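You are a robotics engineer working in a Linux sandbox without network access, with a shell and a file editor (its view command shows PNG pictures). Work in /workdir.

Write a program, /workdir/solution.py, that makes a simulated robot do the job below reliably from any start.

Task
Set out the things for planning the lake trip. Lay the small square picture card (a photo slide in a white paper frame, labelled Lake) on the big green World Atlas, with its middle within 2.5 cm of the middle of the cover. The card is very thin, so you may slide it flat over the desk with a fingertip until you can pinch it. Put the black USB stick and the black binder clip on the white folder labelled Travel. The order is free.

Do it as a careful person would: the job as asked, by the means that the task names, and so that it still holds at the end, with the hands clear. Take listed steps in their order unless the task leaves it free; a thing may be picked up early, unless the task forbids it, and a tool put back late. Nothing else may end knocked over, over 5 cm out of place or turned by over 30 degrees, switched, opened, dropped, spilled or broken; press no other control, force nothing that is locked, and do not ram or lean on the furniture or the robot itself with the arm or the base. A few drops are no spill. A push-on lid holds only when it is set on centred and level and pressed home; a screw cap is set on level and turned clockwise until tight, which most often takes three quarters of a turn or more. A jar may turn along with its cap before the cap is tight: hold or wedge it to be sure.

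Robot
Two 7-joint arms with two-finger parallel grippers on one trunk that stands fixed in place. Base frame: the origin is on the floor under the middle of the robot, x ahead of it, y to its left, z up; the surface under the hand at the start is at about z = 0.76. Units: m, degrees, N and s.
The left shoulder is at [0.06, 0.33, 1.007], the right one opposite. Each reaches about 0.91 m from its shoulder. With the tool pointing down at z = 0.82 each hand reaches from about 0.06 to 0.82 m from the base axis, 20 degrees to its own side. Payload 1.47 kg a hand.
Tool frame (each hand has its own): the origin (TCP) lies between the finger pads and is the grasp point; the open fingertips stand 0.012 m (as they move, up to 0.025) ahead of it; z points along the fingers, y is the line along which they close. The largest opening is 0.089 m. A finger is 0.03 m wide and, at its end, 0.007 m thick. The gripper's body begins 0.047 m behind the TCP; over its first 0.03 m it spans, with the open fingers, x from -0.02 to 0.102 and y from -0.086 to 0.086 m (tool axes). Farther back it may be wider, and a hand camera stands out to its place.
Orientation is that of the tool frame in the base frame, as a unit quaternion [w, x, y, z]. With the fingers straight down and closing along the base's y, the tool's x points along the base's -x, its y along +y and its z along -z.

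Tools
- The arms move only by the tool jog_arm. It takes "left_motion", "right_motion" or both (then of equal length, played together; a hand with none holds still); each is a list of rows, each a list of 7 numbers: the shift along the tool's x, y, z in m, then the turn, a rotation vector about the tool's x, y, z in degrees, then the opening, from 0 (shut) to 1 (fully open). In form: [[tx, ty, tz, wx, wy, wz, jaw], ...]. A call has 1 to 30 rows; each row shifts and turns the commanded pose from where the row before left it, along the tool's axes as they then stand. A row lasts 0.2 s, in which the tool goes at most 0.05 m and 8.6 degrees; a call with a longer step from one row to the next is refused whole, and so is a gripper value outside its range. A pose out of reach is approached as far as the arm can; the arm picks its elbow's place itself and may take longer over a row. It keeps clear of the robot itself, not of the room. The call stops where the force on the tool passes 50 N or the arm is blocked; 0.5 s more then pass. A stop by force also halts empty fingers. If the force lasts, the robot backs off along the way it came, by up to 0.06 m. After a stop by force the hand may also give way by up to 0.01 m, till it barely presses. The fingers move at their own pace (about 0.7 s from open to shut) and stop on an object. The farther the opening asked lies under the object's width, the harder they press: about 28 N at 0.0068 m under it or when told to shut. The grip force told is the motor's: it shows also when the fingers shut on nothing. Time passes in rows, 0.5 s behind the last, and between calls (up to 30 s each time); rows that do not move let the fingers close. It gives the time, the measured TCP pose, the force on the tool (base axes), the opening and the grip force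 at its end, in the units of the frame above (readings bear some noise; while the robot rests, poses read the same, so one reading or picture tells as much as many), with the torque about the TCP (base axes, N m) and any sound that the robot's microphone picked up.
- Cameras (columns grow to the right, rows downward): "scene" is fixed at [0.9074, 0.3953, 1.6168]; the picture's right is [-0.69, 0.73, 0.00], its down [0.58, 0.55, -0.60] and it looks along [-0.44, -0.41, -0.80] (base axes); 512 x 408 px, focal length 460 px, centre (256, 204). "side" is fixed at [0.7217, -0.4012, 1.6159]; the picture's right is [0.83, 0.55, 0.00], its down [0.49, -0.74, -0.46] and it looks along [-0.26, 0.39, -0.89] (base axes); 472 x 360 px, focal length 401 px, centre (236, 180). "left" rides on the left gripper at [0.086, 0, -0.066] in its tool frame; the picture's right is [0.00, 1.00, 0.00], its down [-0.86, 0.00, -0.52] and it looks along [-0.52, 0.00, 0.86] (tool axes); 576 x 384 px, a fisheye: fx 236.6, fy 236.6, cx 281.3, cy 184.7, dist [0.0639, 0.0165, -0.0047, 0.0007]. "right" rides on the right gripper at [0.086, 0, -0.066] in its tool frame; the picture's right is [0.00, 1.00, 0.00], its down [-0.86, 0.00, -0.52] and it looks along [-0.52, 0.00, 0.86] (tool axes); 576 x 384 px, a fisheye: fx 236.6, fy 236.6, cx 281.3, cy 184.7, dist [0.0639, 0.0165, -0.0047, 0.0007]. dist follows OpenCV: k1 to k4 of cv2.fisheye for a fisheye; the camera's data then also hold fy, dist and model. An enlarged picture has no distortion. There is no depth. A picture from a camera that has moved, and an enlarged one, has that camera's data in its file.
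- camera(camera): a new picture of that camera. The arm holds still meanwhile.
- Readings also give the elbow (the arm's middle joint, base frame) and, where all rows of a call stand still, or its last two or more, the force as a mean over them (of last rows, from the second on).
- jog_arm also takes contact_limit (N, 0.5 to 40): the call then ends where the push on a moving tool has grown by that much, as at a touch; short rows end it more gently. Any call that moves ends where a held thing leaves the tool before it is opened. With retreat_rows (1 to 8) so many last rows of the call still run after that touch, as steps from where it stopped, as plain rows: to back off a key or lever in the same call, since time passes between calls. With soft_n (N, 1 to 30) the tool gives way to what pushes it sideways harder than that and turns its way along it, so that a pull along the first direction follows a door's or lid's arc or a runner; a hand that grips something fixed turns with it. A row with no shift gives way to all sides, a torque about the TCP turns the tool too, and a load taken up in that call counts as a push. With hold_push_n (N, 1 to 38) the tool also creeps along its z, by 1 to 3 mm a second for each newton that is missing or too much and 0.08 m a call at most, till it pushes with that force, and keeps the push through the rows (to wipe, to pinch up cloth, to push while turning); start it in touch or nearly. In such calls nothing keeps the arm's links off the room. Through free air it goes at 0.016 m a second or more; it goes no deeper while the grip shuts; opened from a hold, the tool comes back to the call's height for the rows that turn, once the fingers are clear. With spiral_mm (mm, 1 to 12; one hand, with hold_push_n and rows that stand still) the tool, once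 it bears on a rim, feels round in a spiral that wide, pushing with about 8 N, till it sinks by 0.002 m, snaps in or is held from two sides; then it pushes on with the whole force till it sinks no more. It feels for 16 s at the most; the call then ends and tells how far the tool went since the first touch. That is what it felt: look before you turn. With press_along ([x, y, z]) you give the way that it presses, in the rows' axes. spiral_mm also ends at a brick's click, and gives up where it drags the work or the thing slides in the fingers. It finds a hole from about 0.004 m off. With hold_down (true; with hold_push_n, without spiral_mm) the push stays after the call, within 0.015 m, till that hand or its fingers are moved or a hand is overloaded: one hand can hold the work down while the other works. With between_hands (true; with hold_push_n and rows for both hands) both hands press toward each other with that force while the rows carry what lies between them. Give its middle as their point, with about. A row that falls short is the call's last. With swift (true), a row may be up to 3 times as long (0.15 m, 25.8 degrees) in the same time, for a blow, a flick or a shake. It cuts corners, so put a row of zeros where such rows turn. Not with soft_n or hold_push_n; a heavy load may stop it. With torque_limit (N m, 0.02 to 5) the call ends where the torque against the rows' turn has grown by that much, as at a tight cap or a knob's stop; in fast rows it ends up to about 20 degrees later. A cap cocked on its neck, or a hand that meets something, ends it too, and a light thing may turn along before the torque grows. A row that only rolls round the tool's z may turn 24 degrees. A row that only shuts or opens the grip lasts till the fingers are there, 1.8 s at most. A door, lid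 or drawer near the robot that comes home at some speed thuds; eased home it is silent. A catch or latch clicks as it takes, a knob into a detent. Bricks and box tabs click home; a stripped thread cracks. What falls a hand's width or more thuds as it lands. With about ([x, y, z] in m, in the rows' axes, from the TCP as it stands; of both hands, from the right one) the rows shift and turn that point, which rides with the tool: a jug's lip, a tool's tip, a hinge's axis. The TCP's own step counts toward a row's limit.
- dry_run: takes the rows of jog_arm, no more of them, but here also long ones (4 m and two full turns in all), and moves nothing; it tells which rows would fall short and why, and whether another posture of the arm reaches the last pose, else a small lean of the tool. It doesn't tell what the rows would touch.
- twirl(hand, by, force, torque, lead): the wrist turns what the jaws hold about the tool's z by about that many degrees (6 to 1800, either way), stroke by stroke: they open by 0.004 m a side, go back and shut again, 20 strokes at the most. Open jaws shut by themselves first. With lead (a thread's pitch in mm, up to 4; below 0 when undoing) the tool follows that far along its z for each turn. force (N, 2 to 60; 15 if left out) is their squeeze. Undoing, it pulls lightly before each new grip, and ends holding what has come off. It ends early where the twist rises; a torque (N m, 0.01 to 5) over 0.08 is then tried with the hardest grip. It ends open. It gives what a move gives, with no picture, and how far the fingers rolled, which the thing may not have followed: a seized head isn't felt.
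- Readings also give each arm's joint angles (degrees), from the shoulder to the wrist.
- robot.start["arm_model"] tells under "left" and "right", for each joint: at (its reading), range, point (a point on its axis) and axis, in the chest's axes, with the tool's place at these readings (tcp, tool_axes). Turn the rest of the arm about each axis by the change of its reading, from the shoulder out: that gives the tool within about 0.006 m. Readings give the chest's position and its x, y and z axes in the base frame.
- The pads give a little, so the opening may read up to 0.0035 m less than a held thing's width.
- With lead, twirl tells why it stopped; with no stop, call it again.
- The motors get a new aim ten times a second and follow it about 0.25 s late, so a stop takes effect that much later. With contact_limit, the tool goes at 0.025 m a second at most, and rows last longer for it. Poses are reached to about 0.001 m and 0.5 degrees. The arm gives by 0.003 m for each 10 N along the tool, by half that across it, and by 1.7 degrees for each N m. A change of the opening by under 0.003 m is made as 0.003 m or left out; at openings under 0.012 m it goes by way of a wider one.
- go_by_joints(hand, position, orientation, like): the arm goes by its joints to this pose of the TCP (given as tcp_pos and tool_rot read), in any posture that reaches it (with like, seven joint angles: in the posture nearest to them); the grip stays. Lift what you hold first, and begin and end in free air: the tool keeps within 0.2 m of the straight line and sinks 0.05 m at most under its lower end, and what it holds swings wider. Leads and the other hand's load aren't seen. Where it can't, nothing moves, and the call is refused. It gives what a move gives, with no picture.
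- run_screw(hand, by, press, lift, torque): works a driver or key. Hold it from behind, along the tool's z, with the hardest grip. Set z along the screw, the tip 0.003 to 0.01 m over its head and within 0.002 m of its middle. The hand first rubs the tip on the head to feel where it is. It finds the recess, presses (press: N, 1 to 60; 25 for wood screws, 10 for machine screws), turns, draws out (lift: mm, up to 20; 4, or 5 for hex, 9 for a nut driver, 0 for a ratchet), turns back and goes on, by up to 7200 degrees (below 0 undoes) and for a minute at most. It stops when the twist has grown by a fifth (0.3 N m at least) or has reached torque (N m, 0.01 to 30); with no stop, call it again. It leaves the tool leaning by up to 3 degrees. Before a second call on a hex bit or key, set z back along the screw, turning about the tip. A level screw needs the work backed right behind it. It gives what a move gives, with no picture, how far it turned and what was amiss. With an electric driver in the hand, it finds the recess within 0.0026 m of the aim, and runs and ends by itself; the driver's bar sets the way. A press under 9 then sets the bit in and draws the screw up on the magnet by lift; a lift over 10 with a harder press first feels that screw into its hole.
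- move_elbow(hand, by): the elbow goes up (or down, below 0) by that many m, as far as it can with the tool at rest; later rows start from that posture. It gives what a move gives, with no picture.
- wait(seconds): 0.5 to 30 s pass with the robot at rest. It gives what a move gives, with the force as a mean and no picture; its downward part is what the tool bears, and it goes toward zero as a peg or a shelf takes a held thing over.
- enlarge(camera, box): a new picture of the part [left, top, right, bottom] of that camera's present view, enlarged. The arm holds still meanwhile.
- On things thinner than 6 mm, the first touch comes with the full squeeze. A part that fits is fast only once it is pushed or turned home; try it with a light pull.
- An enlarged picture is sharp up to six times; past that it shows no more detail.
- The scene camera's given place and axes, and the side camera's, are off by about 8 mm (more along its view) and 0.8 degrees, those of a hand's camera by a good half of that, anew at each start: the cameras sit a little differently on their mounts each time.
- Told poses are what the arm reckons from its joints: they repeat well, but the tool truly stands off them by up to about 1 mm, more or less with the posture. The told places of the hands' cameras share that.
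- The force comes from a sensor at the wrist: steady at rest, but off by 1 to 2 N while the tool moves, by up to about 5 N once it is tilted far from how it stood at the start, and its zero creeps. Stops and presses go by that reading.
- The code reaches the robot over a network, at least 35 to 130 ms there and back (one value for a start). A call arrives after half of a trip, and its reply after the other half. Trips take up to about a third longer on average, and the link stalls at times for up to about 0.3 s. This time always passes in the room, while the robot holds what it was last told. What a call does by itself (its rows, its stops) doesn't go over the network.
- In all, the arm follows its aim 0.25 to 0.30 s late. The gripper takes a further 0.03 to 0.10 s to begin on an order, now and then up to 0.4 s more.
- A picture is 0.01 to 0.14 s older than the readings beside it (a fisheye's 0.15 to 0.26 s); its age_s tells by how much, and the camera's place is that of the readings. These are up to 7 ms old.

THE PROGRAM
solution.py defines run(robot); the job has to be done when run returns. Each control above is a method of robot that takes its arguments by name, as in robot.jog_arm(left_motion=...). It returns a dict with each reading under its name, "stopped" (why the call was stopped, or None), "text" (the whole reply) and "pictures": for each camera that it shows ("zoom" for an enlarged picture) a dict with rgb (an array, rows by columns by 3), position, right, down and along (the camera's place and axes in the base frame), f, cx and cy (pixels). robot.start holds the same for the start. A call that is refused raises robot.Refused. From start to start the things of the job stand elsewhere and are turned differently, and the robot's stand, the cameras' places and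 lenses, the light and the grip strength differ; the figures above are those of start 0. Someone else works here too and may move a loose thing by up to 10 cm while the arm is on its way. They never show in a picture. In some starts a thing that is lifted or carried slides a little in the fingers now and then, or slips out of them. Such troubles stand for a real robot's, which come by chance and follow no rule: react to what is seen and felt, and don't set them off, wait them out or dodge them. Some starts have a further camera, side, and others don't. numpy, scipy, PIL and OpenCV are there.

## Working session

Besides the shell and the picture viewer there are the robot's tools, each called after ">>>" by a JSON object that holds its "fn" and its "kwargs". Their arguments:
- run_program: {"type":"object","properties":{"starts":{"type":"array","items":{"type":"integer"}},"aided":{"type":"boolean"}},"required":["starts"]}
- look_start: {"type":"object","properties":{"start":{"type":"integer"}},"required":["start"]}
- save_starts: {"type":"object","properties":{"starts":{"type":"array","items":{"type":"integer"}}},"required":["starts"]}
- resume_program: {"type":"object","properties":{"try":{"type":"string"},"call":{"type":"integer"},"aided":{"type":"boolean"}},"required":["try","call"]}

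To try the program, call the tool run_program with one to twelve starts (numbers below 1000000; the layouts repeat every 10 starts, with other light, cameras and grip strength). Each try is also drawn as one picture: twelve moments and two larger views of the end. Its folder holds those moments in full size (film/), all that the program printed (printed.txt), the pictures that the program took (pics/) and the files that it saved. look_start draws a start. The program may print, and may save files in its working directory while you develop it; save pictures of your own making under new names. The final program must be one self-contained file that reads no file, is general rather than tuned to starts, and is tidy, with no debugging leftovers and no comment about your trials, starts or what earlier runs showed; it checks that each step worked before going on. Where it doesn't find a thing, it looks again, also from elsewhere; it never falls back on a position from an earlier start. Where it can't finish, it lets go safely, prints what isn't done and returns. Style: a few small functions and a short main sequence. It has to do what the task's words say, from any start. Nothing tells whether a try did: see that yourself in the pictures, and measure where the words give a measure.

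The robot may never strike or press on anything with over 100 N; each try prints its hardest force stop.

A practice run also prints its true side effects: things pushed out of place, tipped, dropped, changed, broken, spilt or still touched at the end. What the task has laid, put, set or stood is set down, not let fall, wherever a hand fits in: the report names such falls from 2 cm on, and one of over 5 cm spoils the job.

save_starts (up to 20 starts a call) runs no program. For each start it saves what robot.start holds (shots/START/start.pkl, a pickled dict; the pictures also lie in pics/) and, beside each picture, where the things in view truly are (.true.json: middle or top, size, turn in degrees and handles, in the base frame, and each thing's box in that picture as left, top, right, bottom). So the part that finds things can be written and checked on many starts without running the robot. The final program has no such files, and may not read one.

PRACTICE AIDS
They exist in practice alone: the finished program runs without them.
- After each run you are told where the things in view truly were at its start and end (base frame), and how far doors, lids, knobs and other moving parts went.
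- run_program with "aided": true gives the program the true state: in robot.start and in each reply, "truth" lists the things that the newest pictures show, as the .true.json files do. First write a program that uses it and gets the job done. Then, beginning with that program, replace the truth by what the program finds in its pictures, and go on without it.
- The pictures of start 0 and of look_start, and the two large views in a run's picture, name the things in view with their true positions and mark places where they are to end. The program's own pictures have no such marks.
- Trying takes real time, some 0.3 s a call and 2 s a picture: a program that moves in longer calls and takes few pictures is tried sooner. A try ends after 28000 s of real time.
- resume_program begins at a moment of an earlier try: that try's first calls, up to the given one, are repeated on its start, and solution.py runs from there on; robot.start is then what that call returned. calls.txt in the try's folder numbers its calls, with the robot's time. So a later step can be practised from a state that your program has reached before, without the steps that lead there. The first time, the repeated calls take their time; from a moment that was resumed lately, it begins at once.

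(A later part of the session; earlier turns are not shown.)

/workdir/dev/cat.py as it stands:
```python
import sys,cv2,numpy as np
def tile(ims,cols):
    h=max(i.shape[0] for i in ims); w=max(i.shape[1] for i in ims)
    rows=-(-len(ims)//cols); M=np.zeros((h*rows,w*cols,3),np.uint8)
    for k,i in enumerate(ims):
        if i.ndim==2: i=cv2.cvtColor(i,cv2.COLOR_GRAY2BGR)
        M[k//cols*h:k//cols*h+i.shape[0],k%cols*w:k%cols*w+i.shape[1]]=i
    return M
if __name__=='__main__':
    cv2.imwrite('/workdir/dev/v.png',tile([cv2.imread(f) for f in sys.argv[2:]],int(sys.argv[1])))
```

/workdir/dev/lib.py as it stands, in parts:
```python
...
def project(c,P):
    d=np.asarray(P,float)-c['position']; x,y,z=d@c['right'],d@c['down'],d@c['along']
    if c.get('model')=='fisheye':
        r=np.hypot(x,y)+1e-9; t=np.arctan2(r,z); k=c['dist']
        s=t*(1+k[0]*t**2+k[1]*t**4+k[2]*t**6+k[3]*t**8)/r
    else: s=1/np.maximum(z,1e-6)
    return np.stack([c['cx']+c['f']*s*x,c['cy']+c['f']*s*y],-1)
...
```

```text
truly, at the start (base frame, m): photo slide middle [0.553, -0.021, 0.761], turned -95.0 degrees; book middle [0.47, -0.22, 0.777], turned -90.0 degrees; usb stick middle [0.714, -0.338, 0.764], turned -78.0 degrees; file folder middle [0.7, 0.202, 0.798], turned 58.0 degrees; binder clip middle [0.67, -0.22, 0.768], turned -70.0 degrees; file folder middle [0.62, 0.25, 0.764], turned -30.0 degrees; stapled report middle [0.65, 0.22, 0.773], turned -70.0 degrees; file folder middle [0.66, 0.226, 0.781], turned 14.0 degrees; stapled report middle [0.69, 0.22, 0.79], turned -30.0 degrees; lid middle [0.725, -0.07, 0.844], turned -90.0 degrees; lid middle [0.69, -0.13, 0.799], turned -90.0 degrees; balm jar middle [0.69, -0.13, 0.781], turned -90.0 degrees; vitamin bottle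 middle [0.725, -0.07, 0.804], turned -90.0 degrees; lid middle [0.82, -0.01, 0.879], turned -90.0 degrees; monitor middle [0.85, -0.315, 0.975], turned -88.0 degrees; stapled manual middle [0.575, -0.51, 0.763], turned -82.0 degrees
truly, at the end (base frame, m): photo slide middle [0.553, -0.021, 0.761], turned -95.0 degrees; book middle [0.47, -0.22, 0.777], turned -90.0 degrees; usb stick middle [0.714, -0.338, 0.764], turned -78.0 degrees; file folder middle [0.7, 0.202, 0.798], turned 58.0 degrees; binder clip middle [0.67, -0.22, 0.768], turned -70.0 degrees; lid middle [0.725, -0.07, 0.844], turned -90.0 degrees; lid middle [0.69, -0.13, 0.799], turned -90.0 degrees; vitamin bottle middle [0.725, -0.07, 0.804], turned -90.0 degrees; stapled report middle [0.65, 0.22, 0.773], turned -70.0 degrees; balm jar middle [0.69, -0.13, 0.781], turned -90.0 degrees; file folder middle [0.66, 0.226, 0.781], turned 14.0 degrees; file folder middle [0.62, 0.25, 0.764], turned -30.0 degrees; stapled report middle [0.69, 0.22, 0.79], turned -30.0 degrees; lid middle [0.82, -0.01, 0.879], turned -90.0 degrees; letter middle [0.56, -0.545, 0.787], its own corners [[0.423, -0.468, 0.79], [0.451, -0.655, 0.77], [0.697, -0.622, 0.789], [0.668, -0.435, 0.766]], 100% lying open; stapled manual middle [0.575, -0.51, 0.763], turned -82.0 degrees
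truly, parts that move: computer eject key slides from 0 (shut) to 3 (open) mm: -0 at the start, -0 to -0 on the way, -0 at the end; computer backup key slides from 0 (shut) to 3 (open) mm: -0 at the start, -0 to -0 on the way, -0 at the end; monitor power key slides from 0 (shut) to 3 (open) mm: -0 at the start, -0 to -0 on the way, -0 at the end
.1  0.7] rot=0.2 F=[-0.1 -0.1  0.1] w=0.0887 g=0.0 q=[ 149.  -53. -128.   69.  -40.   77. -162.] stop=None
 t=13.6 right p=[ 0.7135 -0.3383  0.8902] err=[-0.5 -0.3  0.2] rot=0.4 F=[-0.2  0.4  0.1] w=0.0528 g=0.0 q=[ 150.  -51. -131.   70.  -37.   75. -143.] stop=None
 t=16.2 right p=[ 0.7142 -0.3383  0.8387] err=[ 0.2 -0.3 -1.3] rot=0.4 F=[ 0.  -0.2 -0.3] w=0.0528 g=0.0 q=[ 149.  -54. -132.   73.  -40.   70. -141.] stop=None
 t=18.6 right p=[ 0.7138 -0.3382  0.9296] err=[-0.2 -0.2 -0.4] rot=0.3 F=[ 0.   0.  -0.2] w=0.0887 g=0.1 q=[ 151.  -50. -129.   65.  -37.   81. -144.] stop=None
 t=20.0 right p=[ 0.6697 -0.2195  0.9296] err=[-0.3  0.5 -0.4] rot=0.5 F=[-0.1 -0.6 -0.1] w=0.0887 g=0.2 q=[ 153.  -44. -124.   79.  -37.   76. -150.] stop=None
 t=22.1 right p=[ 0.67   -0.2202  0.8904] err=[ 0.  -0.2  0.4] rot=0.5 F=[-0.3  0.1 -0.2] w=0.0887 g=0.1 q=[ 152.  -47. -124.   82.  -39.   72. -148.] stop=None
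 t=25.4 right p=[ 0.6701 -0.2201  0.8899] err=[ 0.1 -0.1 -0.1] rot=0.3 F=[ 0.   0.1 -0.3] w=0.0528 g=0.1 q=[ 150.  -50. -119.   81.  -44.   74. -166.] stop=None
 t=28.0 right p=[ 0.6702 -0.2193  0.8404] err=[0.2 0.7 0.4] rot=0.3 F=[ 0.   0.  -0.1] w=0.0528 g=0.0 q=[ 150.  -54. -121.   84.  -48.   70. -164.] stop=None
 t=31.2 right p=[ 0.67   -0.2206  0.9292] err=[ 0.  -0.6 -0.8] rot=0.5 F=[-0.2  0.1 -0.2] w=0.0887 g=0.0 q=[ 150.  -48. -117.   78.  -42.   79. -167.] stop=None
 t=33.4 right p=[ 0.4194 -0.3502  1.0291] err=[-0.6 -0.2 -0.9] rot=0.7 F=[ 0.  -0.2 -0.2] w=0.0887 g=0.0 q=[  66.  -44.  -50.  128.  -33.   84. -152.] stop=None
 t=35.9 left p=[0.6188 0.2208 1.0507] err=[-1.2  0.8  0.7] rot=0.1 F=[ 0.  -0.5 -0.2] w=0.0887 g=0.1 q=[  33.   20.  -28.   79.   10.   83. -175.] stop=None
 t=39.5 left p=[0.5211 0.071  1.029 ] err=[ 1.1  1.  -1. ] rot=0.0 F=[-0.2 -0.4  0.2] w=0.0887 g=0.1 q=[  47.   10.  -19.   95.    4.   76. -153.] stop=None
 t=43.0 left p=[ 0.6018 -0.0221  0.8923] err=[-1.2 -1.1  1.3] rot=0.0 F=[ 0.   0.  -0.2] w=0.0887 g=0.1 q=[  45.   40.  -17.   74.   12.   68. -153.] stop=None
 t=47.6 left p=[0.5612 0.0082 0.8908] err=[ 0.4354  0.2222 -0.2   ] rot=0.2 F=[ 0.1 -0.2 -0.1] w=0.0887 g=0.1 q=[ 59.  32. -34.  91.  19.  62. -84.] stop=None
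 t=50.4 left p=[ 0.5531 -0.0207  0.981 ] err=[0.1 0.3 0. ] rot=0.2 F=[-0.1  0.  -0.4] w=0.0887 g=0.1 q=[  56.   29.  -28.   79.   14.   75. -117.] stop=None
 t=53.1 left p=[0.4846 0.0297 0.8998] err=[-0.4 -0.3 -0.2] rot=0.5 F=[-0.1 -0.3  0.1] w=0.0887 g=0.1 q=[  56.   14.  -22.  112.    7.   55. -150.] stop=None
```

```bash
cd /workdir; cat > dev/vis0.py <<'E'
import sys; sys.path.insert(0,'/workdir/dev')
from lib import *
from cat import tile
def load(s,tag,run='010'):
    d=pickle.load(open(f'/workdir/runs/{run}_start{s}/{tag}.pkl','rb')); c=list(d['pictures'].values())[0]; return d,c
def top(c,centre,half,z,res):
    g=np.arange(-half,half+1e-9,res); X,Y=np.meshgrid(centre[0]+g,centre[1]+g,indexing='ij')
    uv=project(c,np.dstack([X,Y,np.full_like(X,z)])).astype(np.float32)
    return cv2.remap(c['rgb'],uv[...,0],uv[...,1],cv2.INTER_LINEAR)
def T(d,n): return [t for t in d['truth'] if t['name']==n]
if __name__=='__main__':
    ims=[]
    for tag,n in(('usb_hi','usb stick'),('clip_hi','binder clip')):
        for s in range(20,30):
            d,c=load(s,tag); t=T(d,n)[0]
            im=top(c,t['centre'],0.07,0.765,0.0004); ims.append(np.clip(im[...,::-1]*1.5,0,255).astype(np.uint8))
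    cv2.imwrite('/workdir/dev/v.png',tile(ims,5))
E
python3 dev/vis0.py
```

```text
(no output)
```

View /workdir/dev/v.png

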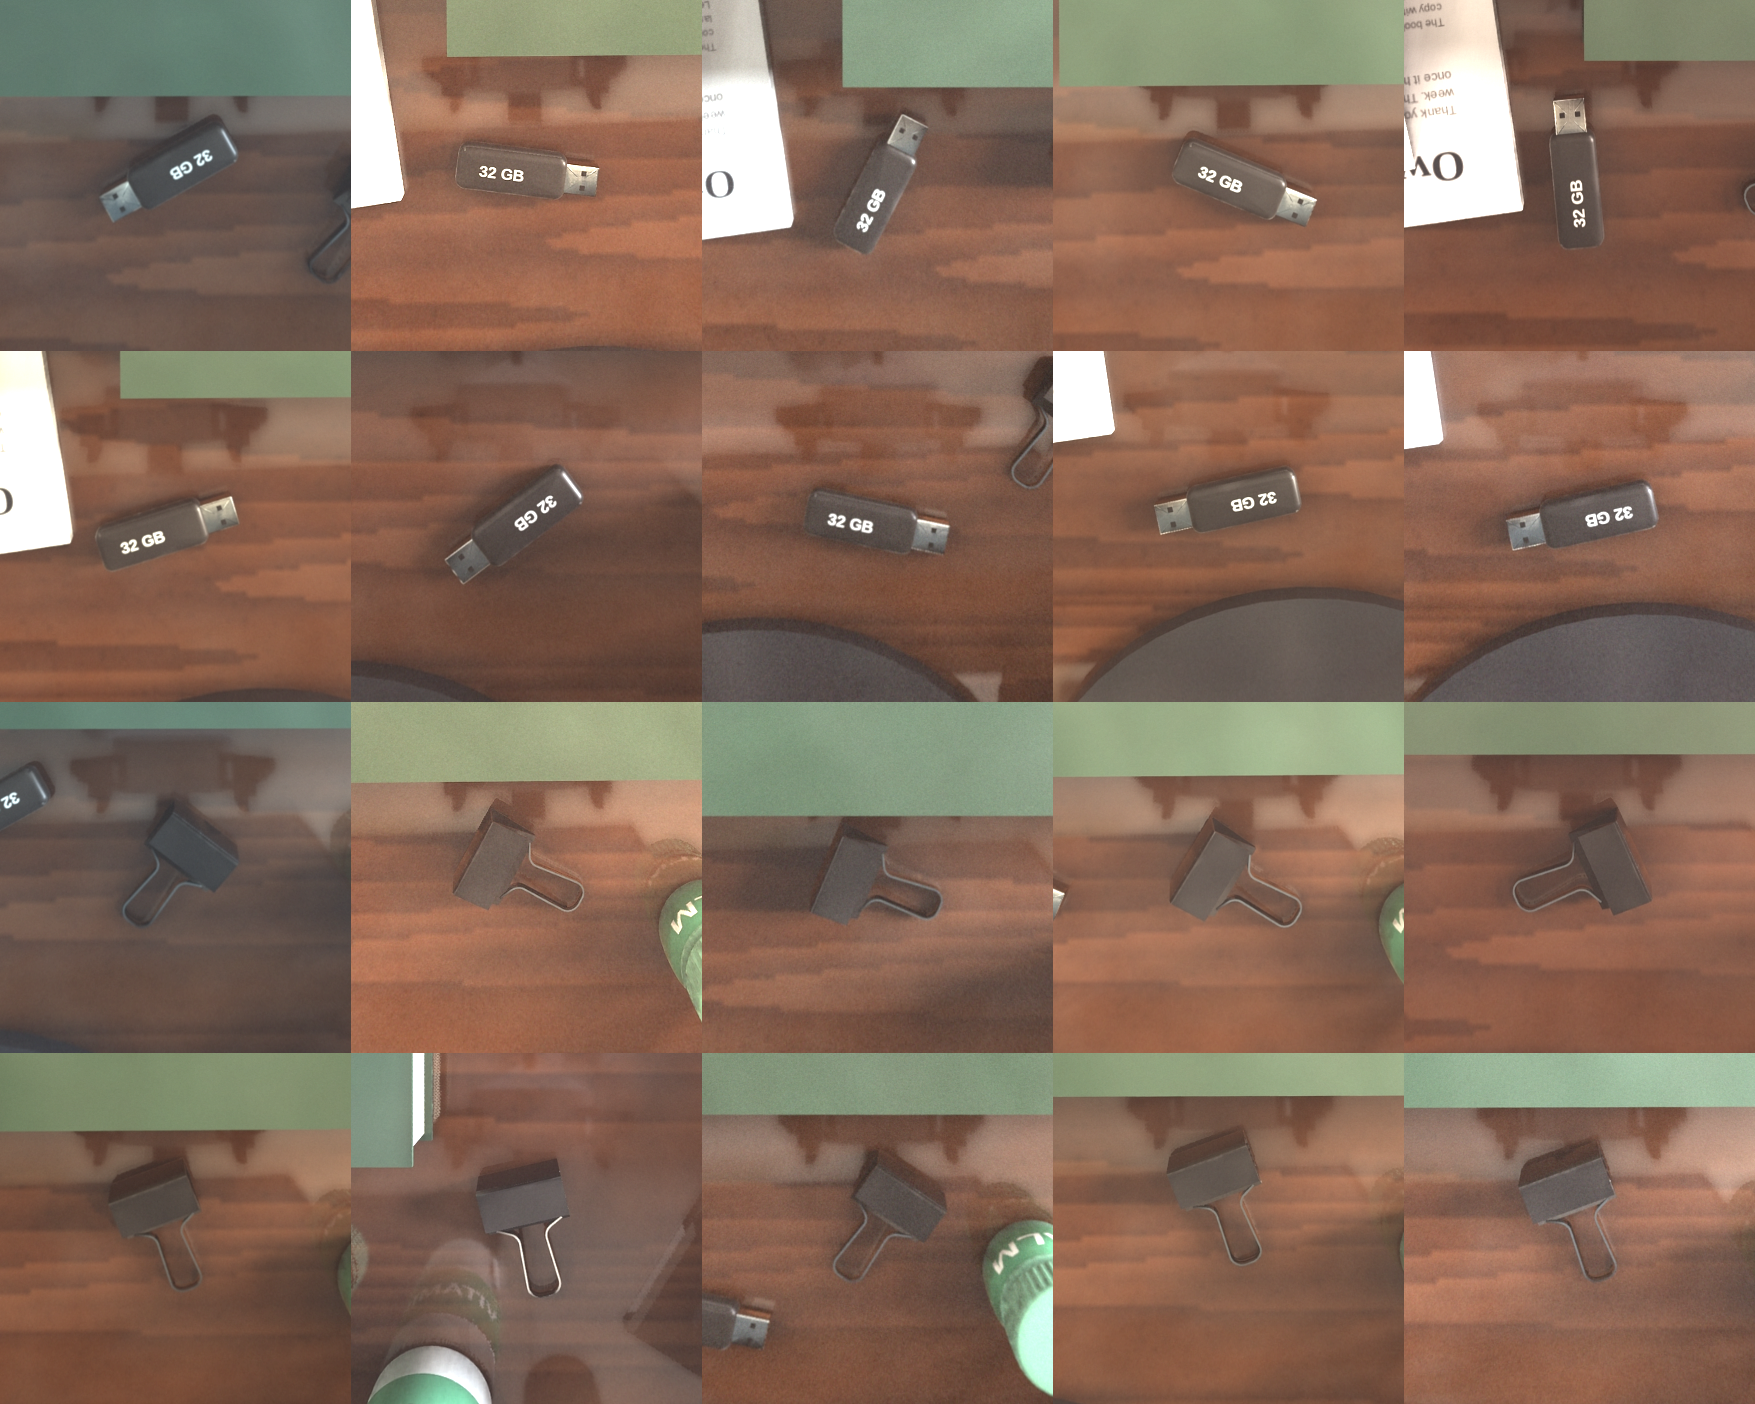

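```bash
cd /workdir; ls; ls dev; cat dev/lib.py; ls runs | tail -30
```

```text
dev
pics
runs
shots
solution.py
start0
cat.py
e1.py
e2.py
e3.py
e4.py
e5.py
e6.py
e7.py
e8.py
k2.py
kin.py
lib.py
m_left0.png
m_left1.png
m_right0.png
m_right1.png
m_scene0.png
m_scene1.png
m_side0.png
m_side1.png
mont.py
t1.py
tr.py
v.png
vis0.py
import numpy as np, cv2, pickle
from scipy.spatial.transform import Rotation as Rot
np.set_printoptions(precision=4,suppress=True,linewidth=170)
def down(yaw=0):
    return Rot.from_euler('z',yaw,degrees=True).as_matrix()@np.diag([-1.,1,-1])
def side(az,pitch,cam=1):
    a,b=np.radians([az,pitch]); z=np.array([np.cos(a)*np.cos(b),np.sin(a)*np.cos(b),-np.sin(b)])
    x=cam*np.array([np.sin(a),-np.cos(a),0]); return np.c_[x,np.cross(z,x),z]
def quat(R):
    q=Rot.from_matrix(R).as_quat(); return [float(q[3])]+[float(v) for v in q[:3]]
class W:
    def __init__(s,robot): s.robot=robot; s.r=dict(robot.start); s.n=0
    def call(s,name,**k):
        r=getattr(s.robot,name)(**k); s.r.update(r); return r
    def truth(s,name): return [t for t in s.r['truth'] if t['name']==name]
    def shot(s,cam,tag,box=None):
        r=s.call('camera',camera=cam) if box is None else s.call('enlarge',camera=cam,box=box)
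        d=dict(s.r); d['pictures']=r['pictures']
        pickle.dump(d,open(f'{tag}.pkl','wb')); return r
class Arm:
    def __init__(s,w,hand): s.w=w; s.hand=hand; s.jaw=min(1,w.r[hand+'_gripper_width']/0.0888)
    def get(s,k): return np.array(s.w.r[s.hand+'_'+k])
    @property
    def p(s): return s.get('tcp_pos')
    @property
    def R(s):
        q=s.get('tool_rot'); return Rot.from_quat(np.r_[q[1:],q[0]]).as_matrix()
    def rows(s,p,R,step,turn=8):
        p0,R0=s.p,s.R; rv=Rot.from_matrix(R0.T@R).as_rotvec()
        n=int(max(1,np.ceil(np.linalg.norm(p-p0)/step),np.ceil(np.degrees(np.linalg.norm(rv))/turn)))
        return [[*map(float,(R0@Rot.from_rotvec(rv*i/n).as_matrix()).T@(p-p0)/n),*map(float,np.degrees(rv/n)),s.jaw] for i in range(n)]
    def move(s,p=None,R=None,jaw=None,step=0.04,turn=8,tag='',**k):
        p=s.p if p is None else np.array(p,float); R=s.R if R is None else R
        if jaw is not None: s.jaw=jaw
        rows=s.rows(p,R,step,turn)
        for i in range(0,len(rows),30):
            r=s.w.call('jog_arm',**{s.hand+'_motion':rows[i:i+30]},**k)
            if r['stopped']: break
        s.say(tag,p,R,r); return r
    def say(s,tag,p,R,r):
        print(f"{tag} t={r['t']} {s.hand} p={s.p} err={(s.p-p)*1000} rot={np.degrees(Rot.from_matrix(s.R@R.T).magnitude()):.1f} F={s.get('ft_force')} w={s.get('gripper_width')} g={s.get('finger_force')} q={s.get('joint angles').round()} stop={r['stopped']}")
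    def grip(s,jaw,tag='grip'):
        s.jaw=jaw; p,R=s.p,s.R; r=s.w.call('jog_arm',**{s.hand+'_motion':[[0,0,0,0,0,0,jaw]]}); s.say(tag,p,R,r); return r
    def joints(s,p,R,like=None,tag='joints'):
        k={} if like is None else {'like':like}
        r=s.w.call('go_by_joints',hand=s.hand,position=[float(v) for v in p],orientation=quat(R),**k); s.say(tag,np.array(p),R,r); return r
def zoom_on(w,cam,P,half,tag):
    c=w.robot.start['pictures'][cam]; d=np.array(P)-c['position']
    u=c['cx']+c['f']*(d@c['right'])/(d@c['along']); v=c['cy']+c['f']*(d@c['down'])/(d@c['along'])
    H,Wd=c['rgb'].shape[:2]; u=np.clip(u,half,Wd-half); v=np.clip(v,half,H-half)
    return w.shot(cam,tag,[int(u-half),int(v-half),int(u+half),int(v+half)])
def project(c,P):
    d=np.asarray(P,float)-c['position']; x,y,z=d@c['right'],d@c['down'],d@c['along']
    if c.get('model')=='fisheye':
        r=np.hypot(x,y)+1e-9; t=np.arctan2(r,z); k=c['dist']
        s=t*(1+k[0]*t**2+k[1]*t**4+k[2]*t**6+k[3]*t**8)/r
    else: s=1/np.maximum(z,1e-6)
    return np.stack([c['cx']+c['f']*s*x,c['cy']+c['f']*s*y],-1)
def near_shot(w,arm,P,half,tag,wide=False):
    w.call('wait',seconds=0.5)
    c=dict(w.robot.start['pictures'][arm.hand]); s=w.robot.start
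    q=s[arm.hand+'_tool_rot']; R0=Rot.from_quat(q[1:]+q[:1]).as_matrix(); M=arm.R@R0.T
    c['position']=arm.p+M@(c['position']-s[arm.hand+'_tcp_pos'])
    for k in('right','down','along'): c[k]=M@c[k]
    a=np.linspace(0,6.28,12); uv=project(c,np.array(P)+half*np.c_[np.cos(a),np.sin(a),0*a])
    lo=np.maximum(uv.min(0),0); hi=np.minimum(uv.max(0),[576,384])
    if wide: w.shot(arm.hand,tag+'_w')
    return w.shot(arm.hand,tag,[int(v) for v in(*lo,*hi)])
002_start0
003_start0
004_start0
005_start4
005_start7
006_start3
007_start14
008_start4
009_start4
010_start20
010_start21
010_start22
010_start23
010_start24
010_start25
010_start26
010_start27
010_start28
010_start29
```

```bash
cd /workdir; cat dev/e8.py; echo ------; cat dev/e4.py; echo -----; cat dev/vis0.py; echo ----; cat dev/kin.py; echo ----; cat dev/cat.py
```

```text
def run(robot):
    w=W(robot); L=Arm(w,'left'); Rr=Arm(w,'right')
    def T(n): 
        t=w.truth(n); return (np.array(t[0]['centre']),t[0]['yaw']) if t else None
    def still(a,tag): w.call('wait',seconds=0.5); w.shot(a.hand,tag)
    bp=T('book')[0]; edge=bp[0]-.105
    L.move([0.42,0.30,1.03],down(0))
    Rr.move([0.45,-0.2,1.05],down(0)); still(Rr,'R1')
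    Rr.move([0.62,-0.27,0.98],down(0)); still(Rr,'R2')
    def close(a,name,tag):
        p,ya=T(name)
        a.move([p[0],p[1],0.93],down(0)); a.move([p[0],p[1],0.89],down(0),contact_limit=5); near_shot(w,a,p,0.08,tag+'_hi',True)
        p,ya=T(name)
        g=((ya if name=='usb stick' else ya+90)+90)%180-90
        if a.hand=='right': g=max(g,-20)
        if a.hand=='left': g=max(g,-20)
        a.move([p[0],p[1],0.89],down(g),jaw=0.6); a.move([p[0],p[1],0.84],down(g),contact_limit=5); near_shot(w,a,p,0.06,tag+'_lo')
        a.move([p[0],p[1],0.93],down(g),jaw=1)
    close(Rr,'usb stick','usb')
    far=T('binder clip')[0][1]>0
    if not far: close(Rr,'binder clip','clip')
    Rr.move([0.42,-0.35,1.03],down(0))
    L.move([0.62,0.22,1.05],down(0)); still(L,'L2')
    L.move([0.52,0.07,1.03],down(0)); still(L,'L1')
    if far: close(L,'binder clip','clip')
    cp=T('photo slide')[0]
    for i,(yaw,h,back) in enumerate([(0,0.13,0.05),(75,0.13,0.03),(35,0.22,0.0)]):
        R=down(yaw); L.move(cp+[0,0,h]-R[:,0]*back,R); near_shot(w,L,cp,0.055,f'cal{i}')
    L.move([edge+0.12,bp[1]+.25,0.9],down(0)); near_shot(w,L,[edge,bp[1]+.25,0.76],0.09,'edge',True)
------
def run(robot):
    w=W(robot); L=Arm(w,'left'); Rr=Arm(w,'right')
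    def card(cam='left',tag='t'):
        w.shot(cam,tag); t=w.truth('photo slide'); print(tag,t); return np.array(t[0]['centre']) if t else None
    bp=np.array(w.truth('book')[0]['centre']); edge=bp[0]-0.105; y=bp[1]+0.27
    Rr.move([bp[0]+.02,bp[1]-.12,1.03],down(0),tag='park')
    cp=card()
    for k in range(4):
        L.move([cp[0]+.008,cp[1],0.81],down(0),jaw=0,tag='near'); c2=card()
        if np.linalg.norm(c2-cp)>0.004: cp=c2; continue
        L.move([cp[0]+.008,cp[1],0.765],down(0),contact_limit=3,step=0.004,tag='touch')
        w.call('jog_arm',left_motion=[[0]*7]*4,hold_push_n=5)
        L.move([edge+0.015,y,L.p[2]],down(0),hold_push_n=5,step=0.008,tag='drag')
        L.move(L.p+[0.0,0,0.015],down(0),tag='up')
        L.move(L.p+[0.04,0,0.06],down(0),tag='up'); cp=card()
        if abs(cp[0]-edge-0.007)<0.003: break
    L.move(L.p+[0,0,0.07],down(0),jaw=0.3,tag='up')
    S=side(-60,0); P=np.array([edge-0.0285,cp[1]+0.008,0.7606])
    L.joints([P[0]+.01,P[1]+0.03,0.92],S,like=[25,45,-7,158,127,108,75])
    L.move(P+[-0.005,0.06,0.08],S,tag='down')
    L.move(P+[-0.005,0.06,0],S,tag='down',contact_limit=6)
    L.move(P,S,tag='in',contact_limit=4)
    card('right','p1'); zoom_on(w,'scene',L.p,60,'z1')
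    L.grip(0); card('right','p2'); zoom_on(w,'scene',L.p,60,'z2')
    L.move(P+[0,0,0.02],S,tag='lift')
    L.move(P+[0.05,0,0.06],side(-75,35),tag='pitch'); card('right','p3')
    S2=side(-90,55)
    L.move([bp[0],bp[1]+0.17,0.88],S2,tag='carry')
    L.move([bp[0]-0.015,bp[1]+0.005,0.87],S2,tag='carry'); card('right','p4')
    L.move([bp[0]-0.015,bp[1]+0.005,0.82],S2,tag='lower',contact_limit=2,step=0.003); card('right','p5'); zoom_on(w,'scene',L.p,60,'z3')
    L.grip(0.5); card('right','p6'); zoom_on(w,'scene',L.p,60,'z4')
    L.grip(0.9); card('right','p7'); zoom_on(w,'scene',L.p,60,'z5')
    L.move(L.p+[0,0.05,0.04],S2,tag='back');card('right','p8'); zoom_on(w,'scene',L.p,60,'z6')
-----
import sys; sys.path.insert(0,'/workdir/dev')
from lib import *
from cat import tile
def load(s,tag,run='010'):
    d=pickle.load(open(f'/workdir/runs/{run}_start{s}/{tag}.pkl','rb')); c=list(d['pictures'].values())[0]; return d,c
def top(c,centre,half,z,res):
    g=np.arange(-half,half+1e-9,res); X,Y=np.meshgrid(centre[0]+g,centre[1]+g,indexing='ij')
    uv=project(c,np.dstack([X,Y,np.full_like(X,z)])).astype(np.float32)
    return cv2.remap(c['rgb'],uv[...,0],uv[...,1],cv2.INTER_LINEAR)
def T(d,n): return [t for t in d['truth'] if t['name']==n]
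if __name__=='__main__':
    ims=[]
    for tag,n in(('usb_hi','usb stick'),('clip_hi','binder clip')):
        for s in range(20,30):
            d,c=load(s,tag); t=T(d,n)[0]
            im=top(c,t['centre'],0.07,0.765,0.0004); ims.append(np.clip(im[...,::-1]*1.5,0,255).astype(np.uint8))
    cv2.imwrite('/workdir/dev/v.png',tile(ims,5))
----
import numpy as np,pickle
from scipy.spatial.transform import Rotation as Rot
from scipy.optimize import least_squares
S=pickle.load(open('/workdir/shots/0/start.pkl','rb'))
def fk(hand,q,S=S):
    m=S['arm_model'][hand]; R=np.eye(3); t=np.zeros(3); pts=[]
    for a,p,ax,qq in zip(m['at'],m['point'],m['axis'],q):
        ax=np.array(ax)/np.linalg.norm(ax); p=np.array(p)
        pts.append(R@p+t)
        Ri=Rot.from_rotvec(ax*np.radians(qq-a)).as_matrix()
        t=t+R@(p-Ri@p); R=R@Ri
    c=np.array(S['chest position'])
    return R@np.array(m['tcp'])+t+c, R@np.array(m['tool_axes']).T, np.array(pts)+c
def ik(hand,p,R,q0,w=0.0005):
    rg=np.array(S['arm_model'][hand]['range'])
    def f(q):
        pp,RR,_=fk(hand,q)
        return np.r_[(pp-p)*10,Rot.from_matrix(RR@R.T).as_rotvec()*2,(q-q0)*w*.1]
    r=least_squares(f,np.clip(q0,rg[:,0]+3,rg[:,1]-3),bounds=(rg[:,0]+2,rg[:,1]-2))
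    return r.x,np.linalg.norm(r.fun[:6])
def side(az,pitch,cam=1):
    a,b=np.radians([az,pitch]); z=np.array([np.cos(a)*np.cos(b),np.sin(a)*np.cos(b),-np.sin(b)])
    x=cam*np.array([np.sin(a),-np.cos(a),0]); return np.c_[x,np.cross(z,x),z]
if __name__=='__main__':
    np.set_printoptions(precision=3,suppress=True,linewidth=150)
    q0=np.array(S['left_joint angles'])
    for ex in(0.31,0.36):
      for az in(-75,-60,-45):
        for cam in(1,-1):
          q=q0.copy()
          R0=np.diag([-1.,1,-1]); p0=np.array(S['left_tcp_pos'])
          R1=side(az,0,cam); p1=np.array([ex,0.08,0.76])
          rv=Rot.from_matrix(R1@R0.T).as_rotvec(); worst=0
          for s in np.linspace(0,1,15):
              q,e=ik('left',p0+(p1-p0)*s,Rot.from_rotvec(rv*s).as_matrix()@R0,q); worst=max(worst,e)
          print(ex,az,cam,round(np.degrees(np.linalg.norm(rv))),q.round(),round(worst,3),round(e,3),'elbow',fk('left',q)[2][3],'wrist',fk('left',q)[2][5])
----
import sys,cv2,numpy as np
def tile(ims,cols):
    h=max(i.shape[0] for i in ims); w=max(i.shape[1] for i in ims)
    rows=-(-len(ims)//cols); M=np.zeros((h*rows,w*cols,3),np.uint8)
    for k,i in enumerate(ims):
        if i.ndim==2: i=cv2.cvtColor(i,cv2.COLOR_GRAY2BGR)
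        M[k//cols*h:k//cols*h+i.shape[0],k%cols*w:k%cols*w+i.shape[1]]=i
    return M
if __name__=='__main__':
    cv2.imwrite('/workdir/dev/v.png',tile([cv2.imread(f) for f in sys.argv[2:]],int(sys.argv[1])))
```

```bash
cd /workdir; cat > dev/t2.py <<'E'
from vis0 import *
import sys
tag=sys.argv[1]
ims=[load(s,tag)[1]['rgb'][...,::-1] for s in range(20,30)]
cv2.imwrite('/workdir/dev/v.png',tile(ims[:9],3))
E
cd dev; python t2.py R1; cp v.png v1.png; python t2.py L1; cp v.png v2.png; python - <<'E'
from vis0 import *
d,c=load(20,'R1'); print({k:v for k,v in c.items() if k!='rgb'}); 
for t in d['truth']: print(t)
E
```

```text
{'position': array([ 0.3632, -0.2   ,  1.1169]), 'right': array([ 0.001 ,  1.    , -0.0014]), 'down': array([ 0.8568, -0.0002,  0.5157]), 'along': array([ 0.5157, -0.0016, -0.8568]), 'f': 236.6, 'cx': 281.3, 'cy': 184.7, 'fy': 236.6, 'dist': array([ 0.0639,  0.0165, -0.0047,  0.0007]), 'model': 'fisheye', 'age_s': 0.226}
{'name': 'photo slide', 'centre': [0.481, 0.04, 0.761], 'size': [0.05, 0.05, 0.001], 'yaw': -89.0, 'tilt': 0, 'foot_top_z': [0.76, 0.761]}
{'name': 'book', 'centre': [0.47, -0.17, 0.777], 'size': [0.3, 0.3, 0.035], 'yaw': -90.0, 'tilt': 0, 'foot_top_z': [0.76, 0.795]}
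{'name': 'usb stick', 'centre': [0.66, -0.258, 0.764], 'size': [0.058, 0.018, 0.009], 'yaw': -61.0, 'tilt': 0, 'foot_top_z': [0.76, 0.769]}
{'name': 'file folder', 'centre': [0.7, 0.252, 0.798], 'size': [0.298, 0.232, 0.009], 'yaw': 58.0, 'tilt': 0, 'foot_top_z': [0.794, 0.803]}
{'name': 'binder clip', 'centre': [0.684, -0.181, 0.768], 'size': [0.032, 0.053, 0.017], 'yaw': -128.0, 'tilt': 0, 'foot_top_z': [0.76, 0.777]}
{'name': 'file folder', 'centre': [0.62, 0.3, 0.764], 'size': [0.298, 0.232, 0.009], 'yaw': -30.0, 'tilt': 0, 'foot_top_z': [0.76, 0.769]}
{'name': 'stapled report', 'centre': [0.65, 0.27, 0.773], 'size': [0.216, 0.279, 0.008], 'yaw': -70.0, 'tilt': 0, 'foot_top_z': [0.769, 0.777]}
{'name': 'file folder', 'centre': [0.66, 0.276, 0.781], 'size': [0.298, 0.232, 0.009], 'yaw': 14.0, 'tilt': 0, 'foot_top_z': [0.777, 0.786]}
{'name': 'stapled report', 'centre': [0.69, 0.27, 0.79], 'size': [0.216, 0.279, 0.008], 'yaw': -30.0, 'tilt': 0, 'foot_top_z': [0.786, 0.794]}
{'name': 'lid', 'centre': [0.69, -0.08, 0.799], 'size': [0.038, 0.038, 0.014], 'yaw': -90.0, 'tilt': 0, 'foot_top_z': [0.792, 0.806]}
{'name': 'balm jar', 'centre': [0.69, -0.08, 0.781], 'size': [0.04, 0.04, 0.043], 'yaw': -90.0, 'tilt': 0, 'foot_top_z': [0.76, 0.803]}
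{'name': 'lid', 'centre': [0.725, -0.02, 0.844], 'size': [0.044, 0.044, 0.014], 'yaw': -90.0, 'tilt': 0, 'foot_top_z': [0.837, 0.851]}
{'name': 'monitor', 'centre': [0.85, -0.265, 0.975], 'size': [0.51, 0.2, 0.43], 'yaw': -88.0, 'tilt': 0, 'foot_top_z': [0.76, 1.19]}
{'name': 'stapled manual', 'centre': [0.575, -0.46, 0.763], 'size': [0.2, 0.25, 0.006], 'yaw': -82.0, 'tilt': 0, 'foot_top_z': [0.76, 0.766]}
{'name': 'letter', 'centre': [0.56, -0.495, 0.787], 'corners': [[0.697, -0.572, 0.789], [0.668, -0.385, 0.766], [0.423, -0.418, 0.79], [0.451, -0.605, 0.77]], 'top_z': 0.792, 'own_corners': [[0.423, -0.418, 0.79], [0.451, -0.605, 0.77], [0.697, -0.572, 0.789], [0.668, -0.385, 0.766]], 'lies_open': 1.0}
{'name': 'vitamin bottle', 'centre': [0.725, -0.02, 0.804], 'size': [0.048, 0.048, 0.088], 'yaw': -90.0, 'tilt': 0, 'foot_top_z': [0.76, 0.848]}
```

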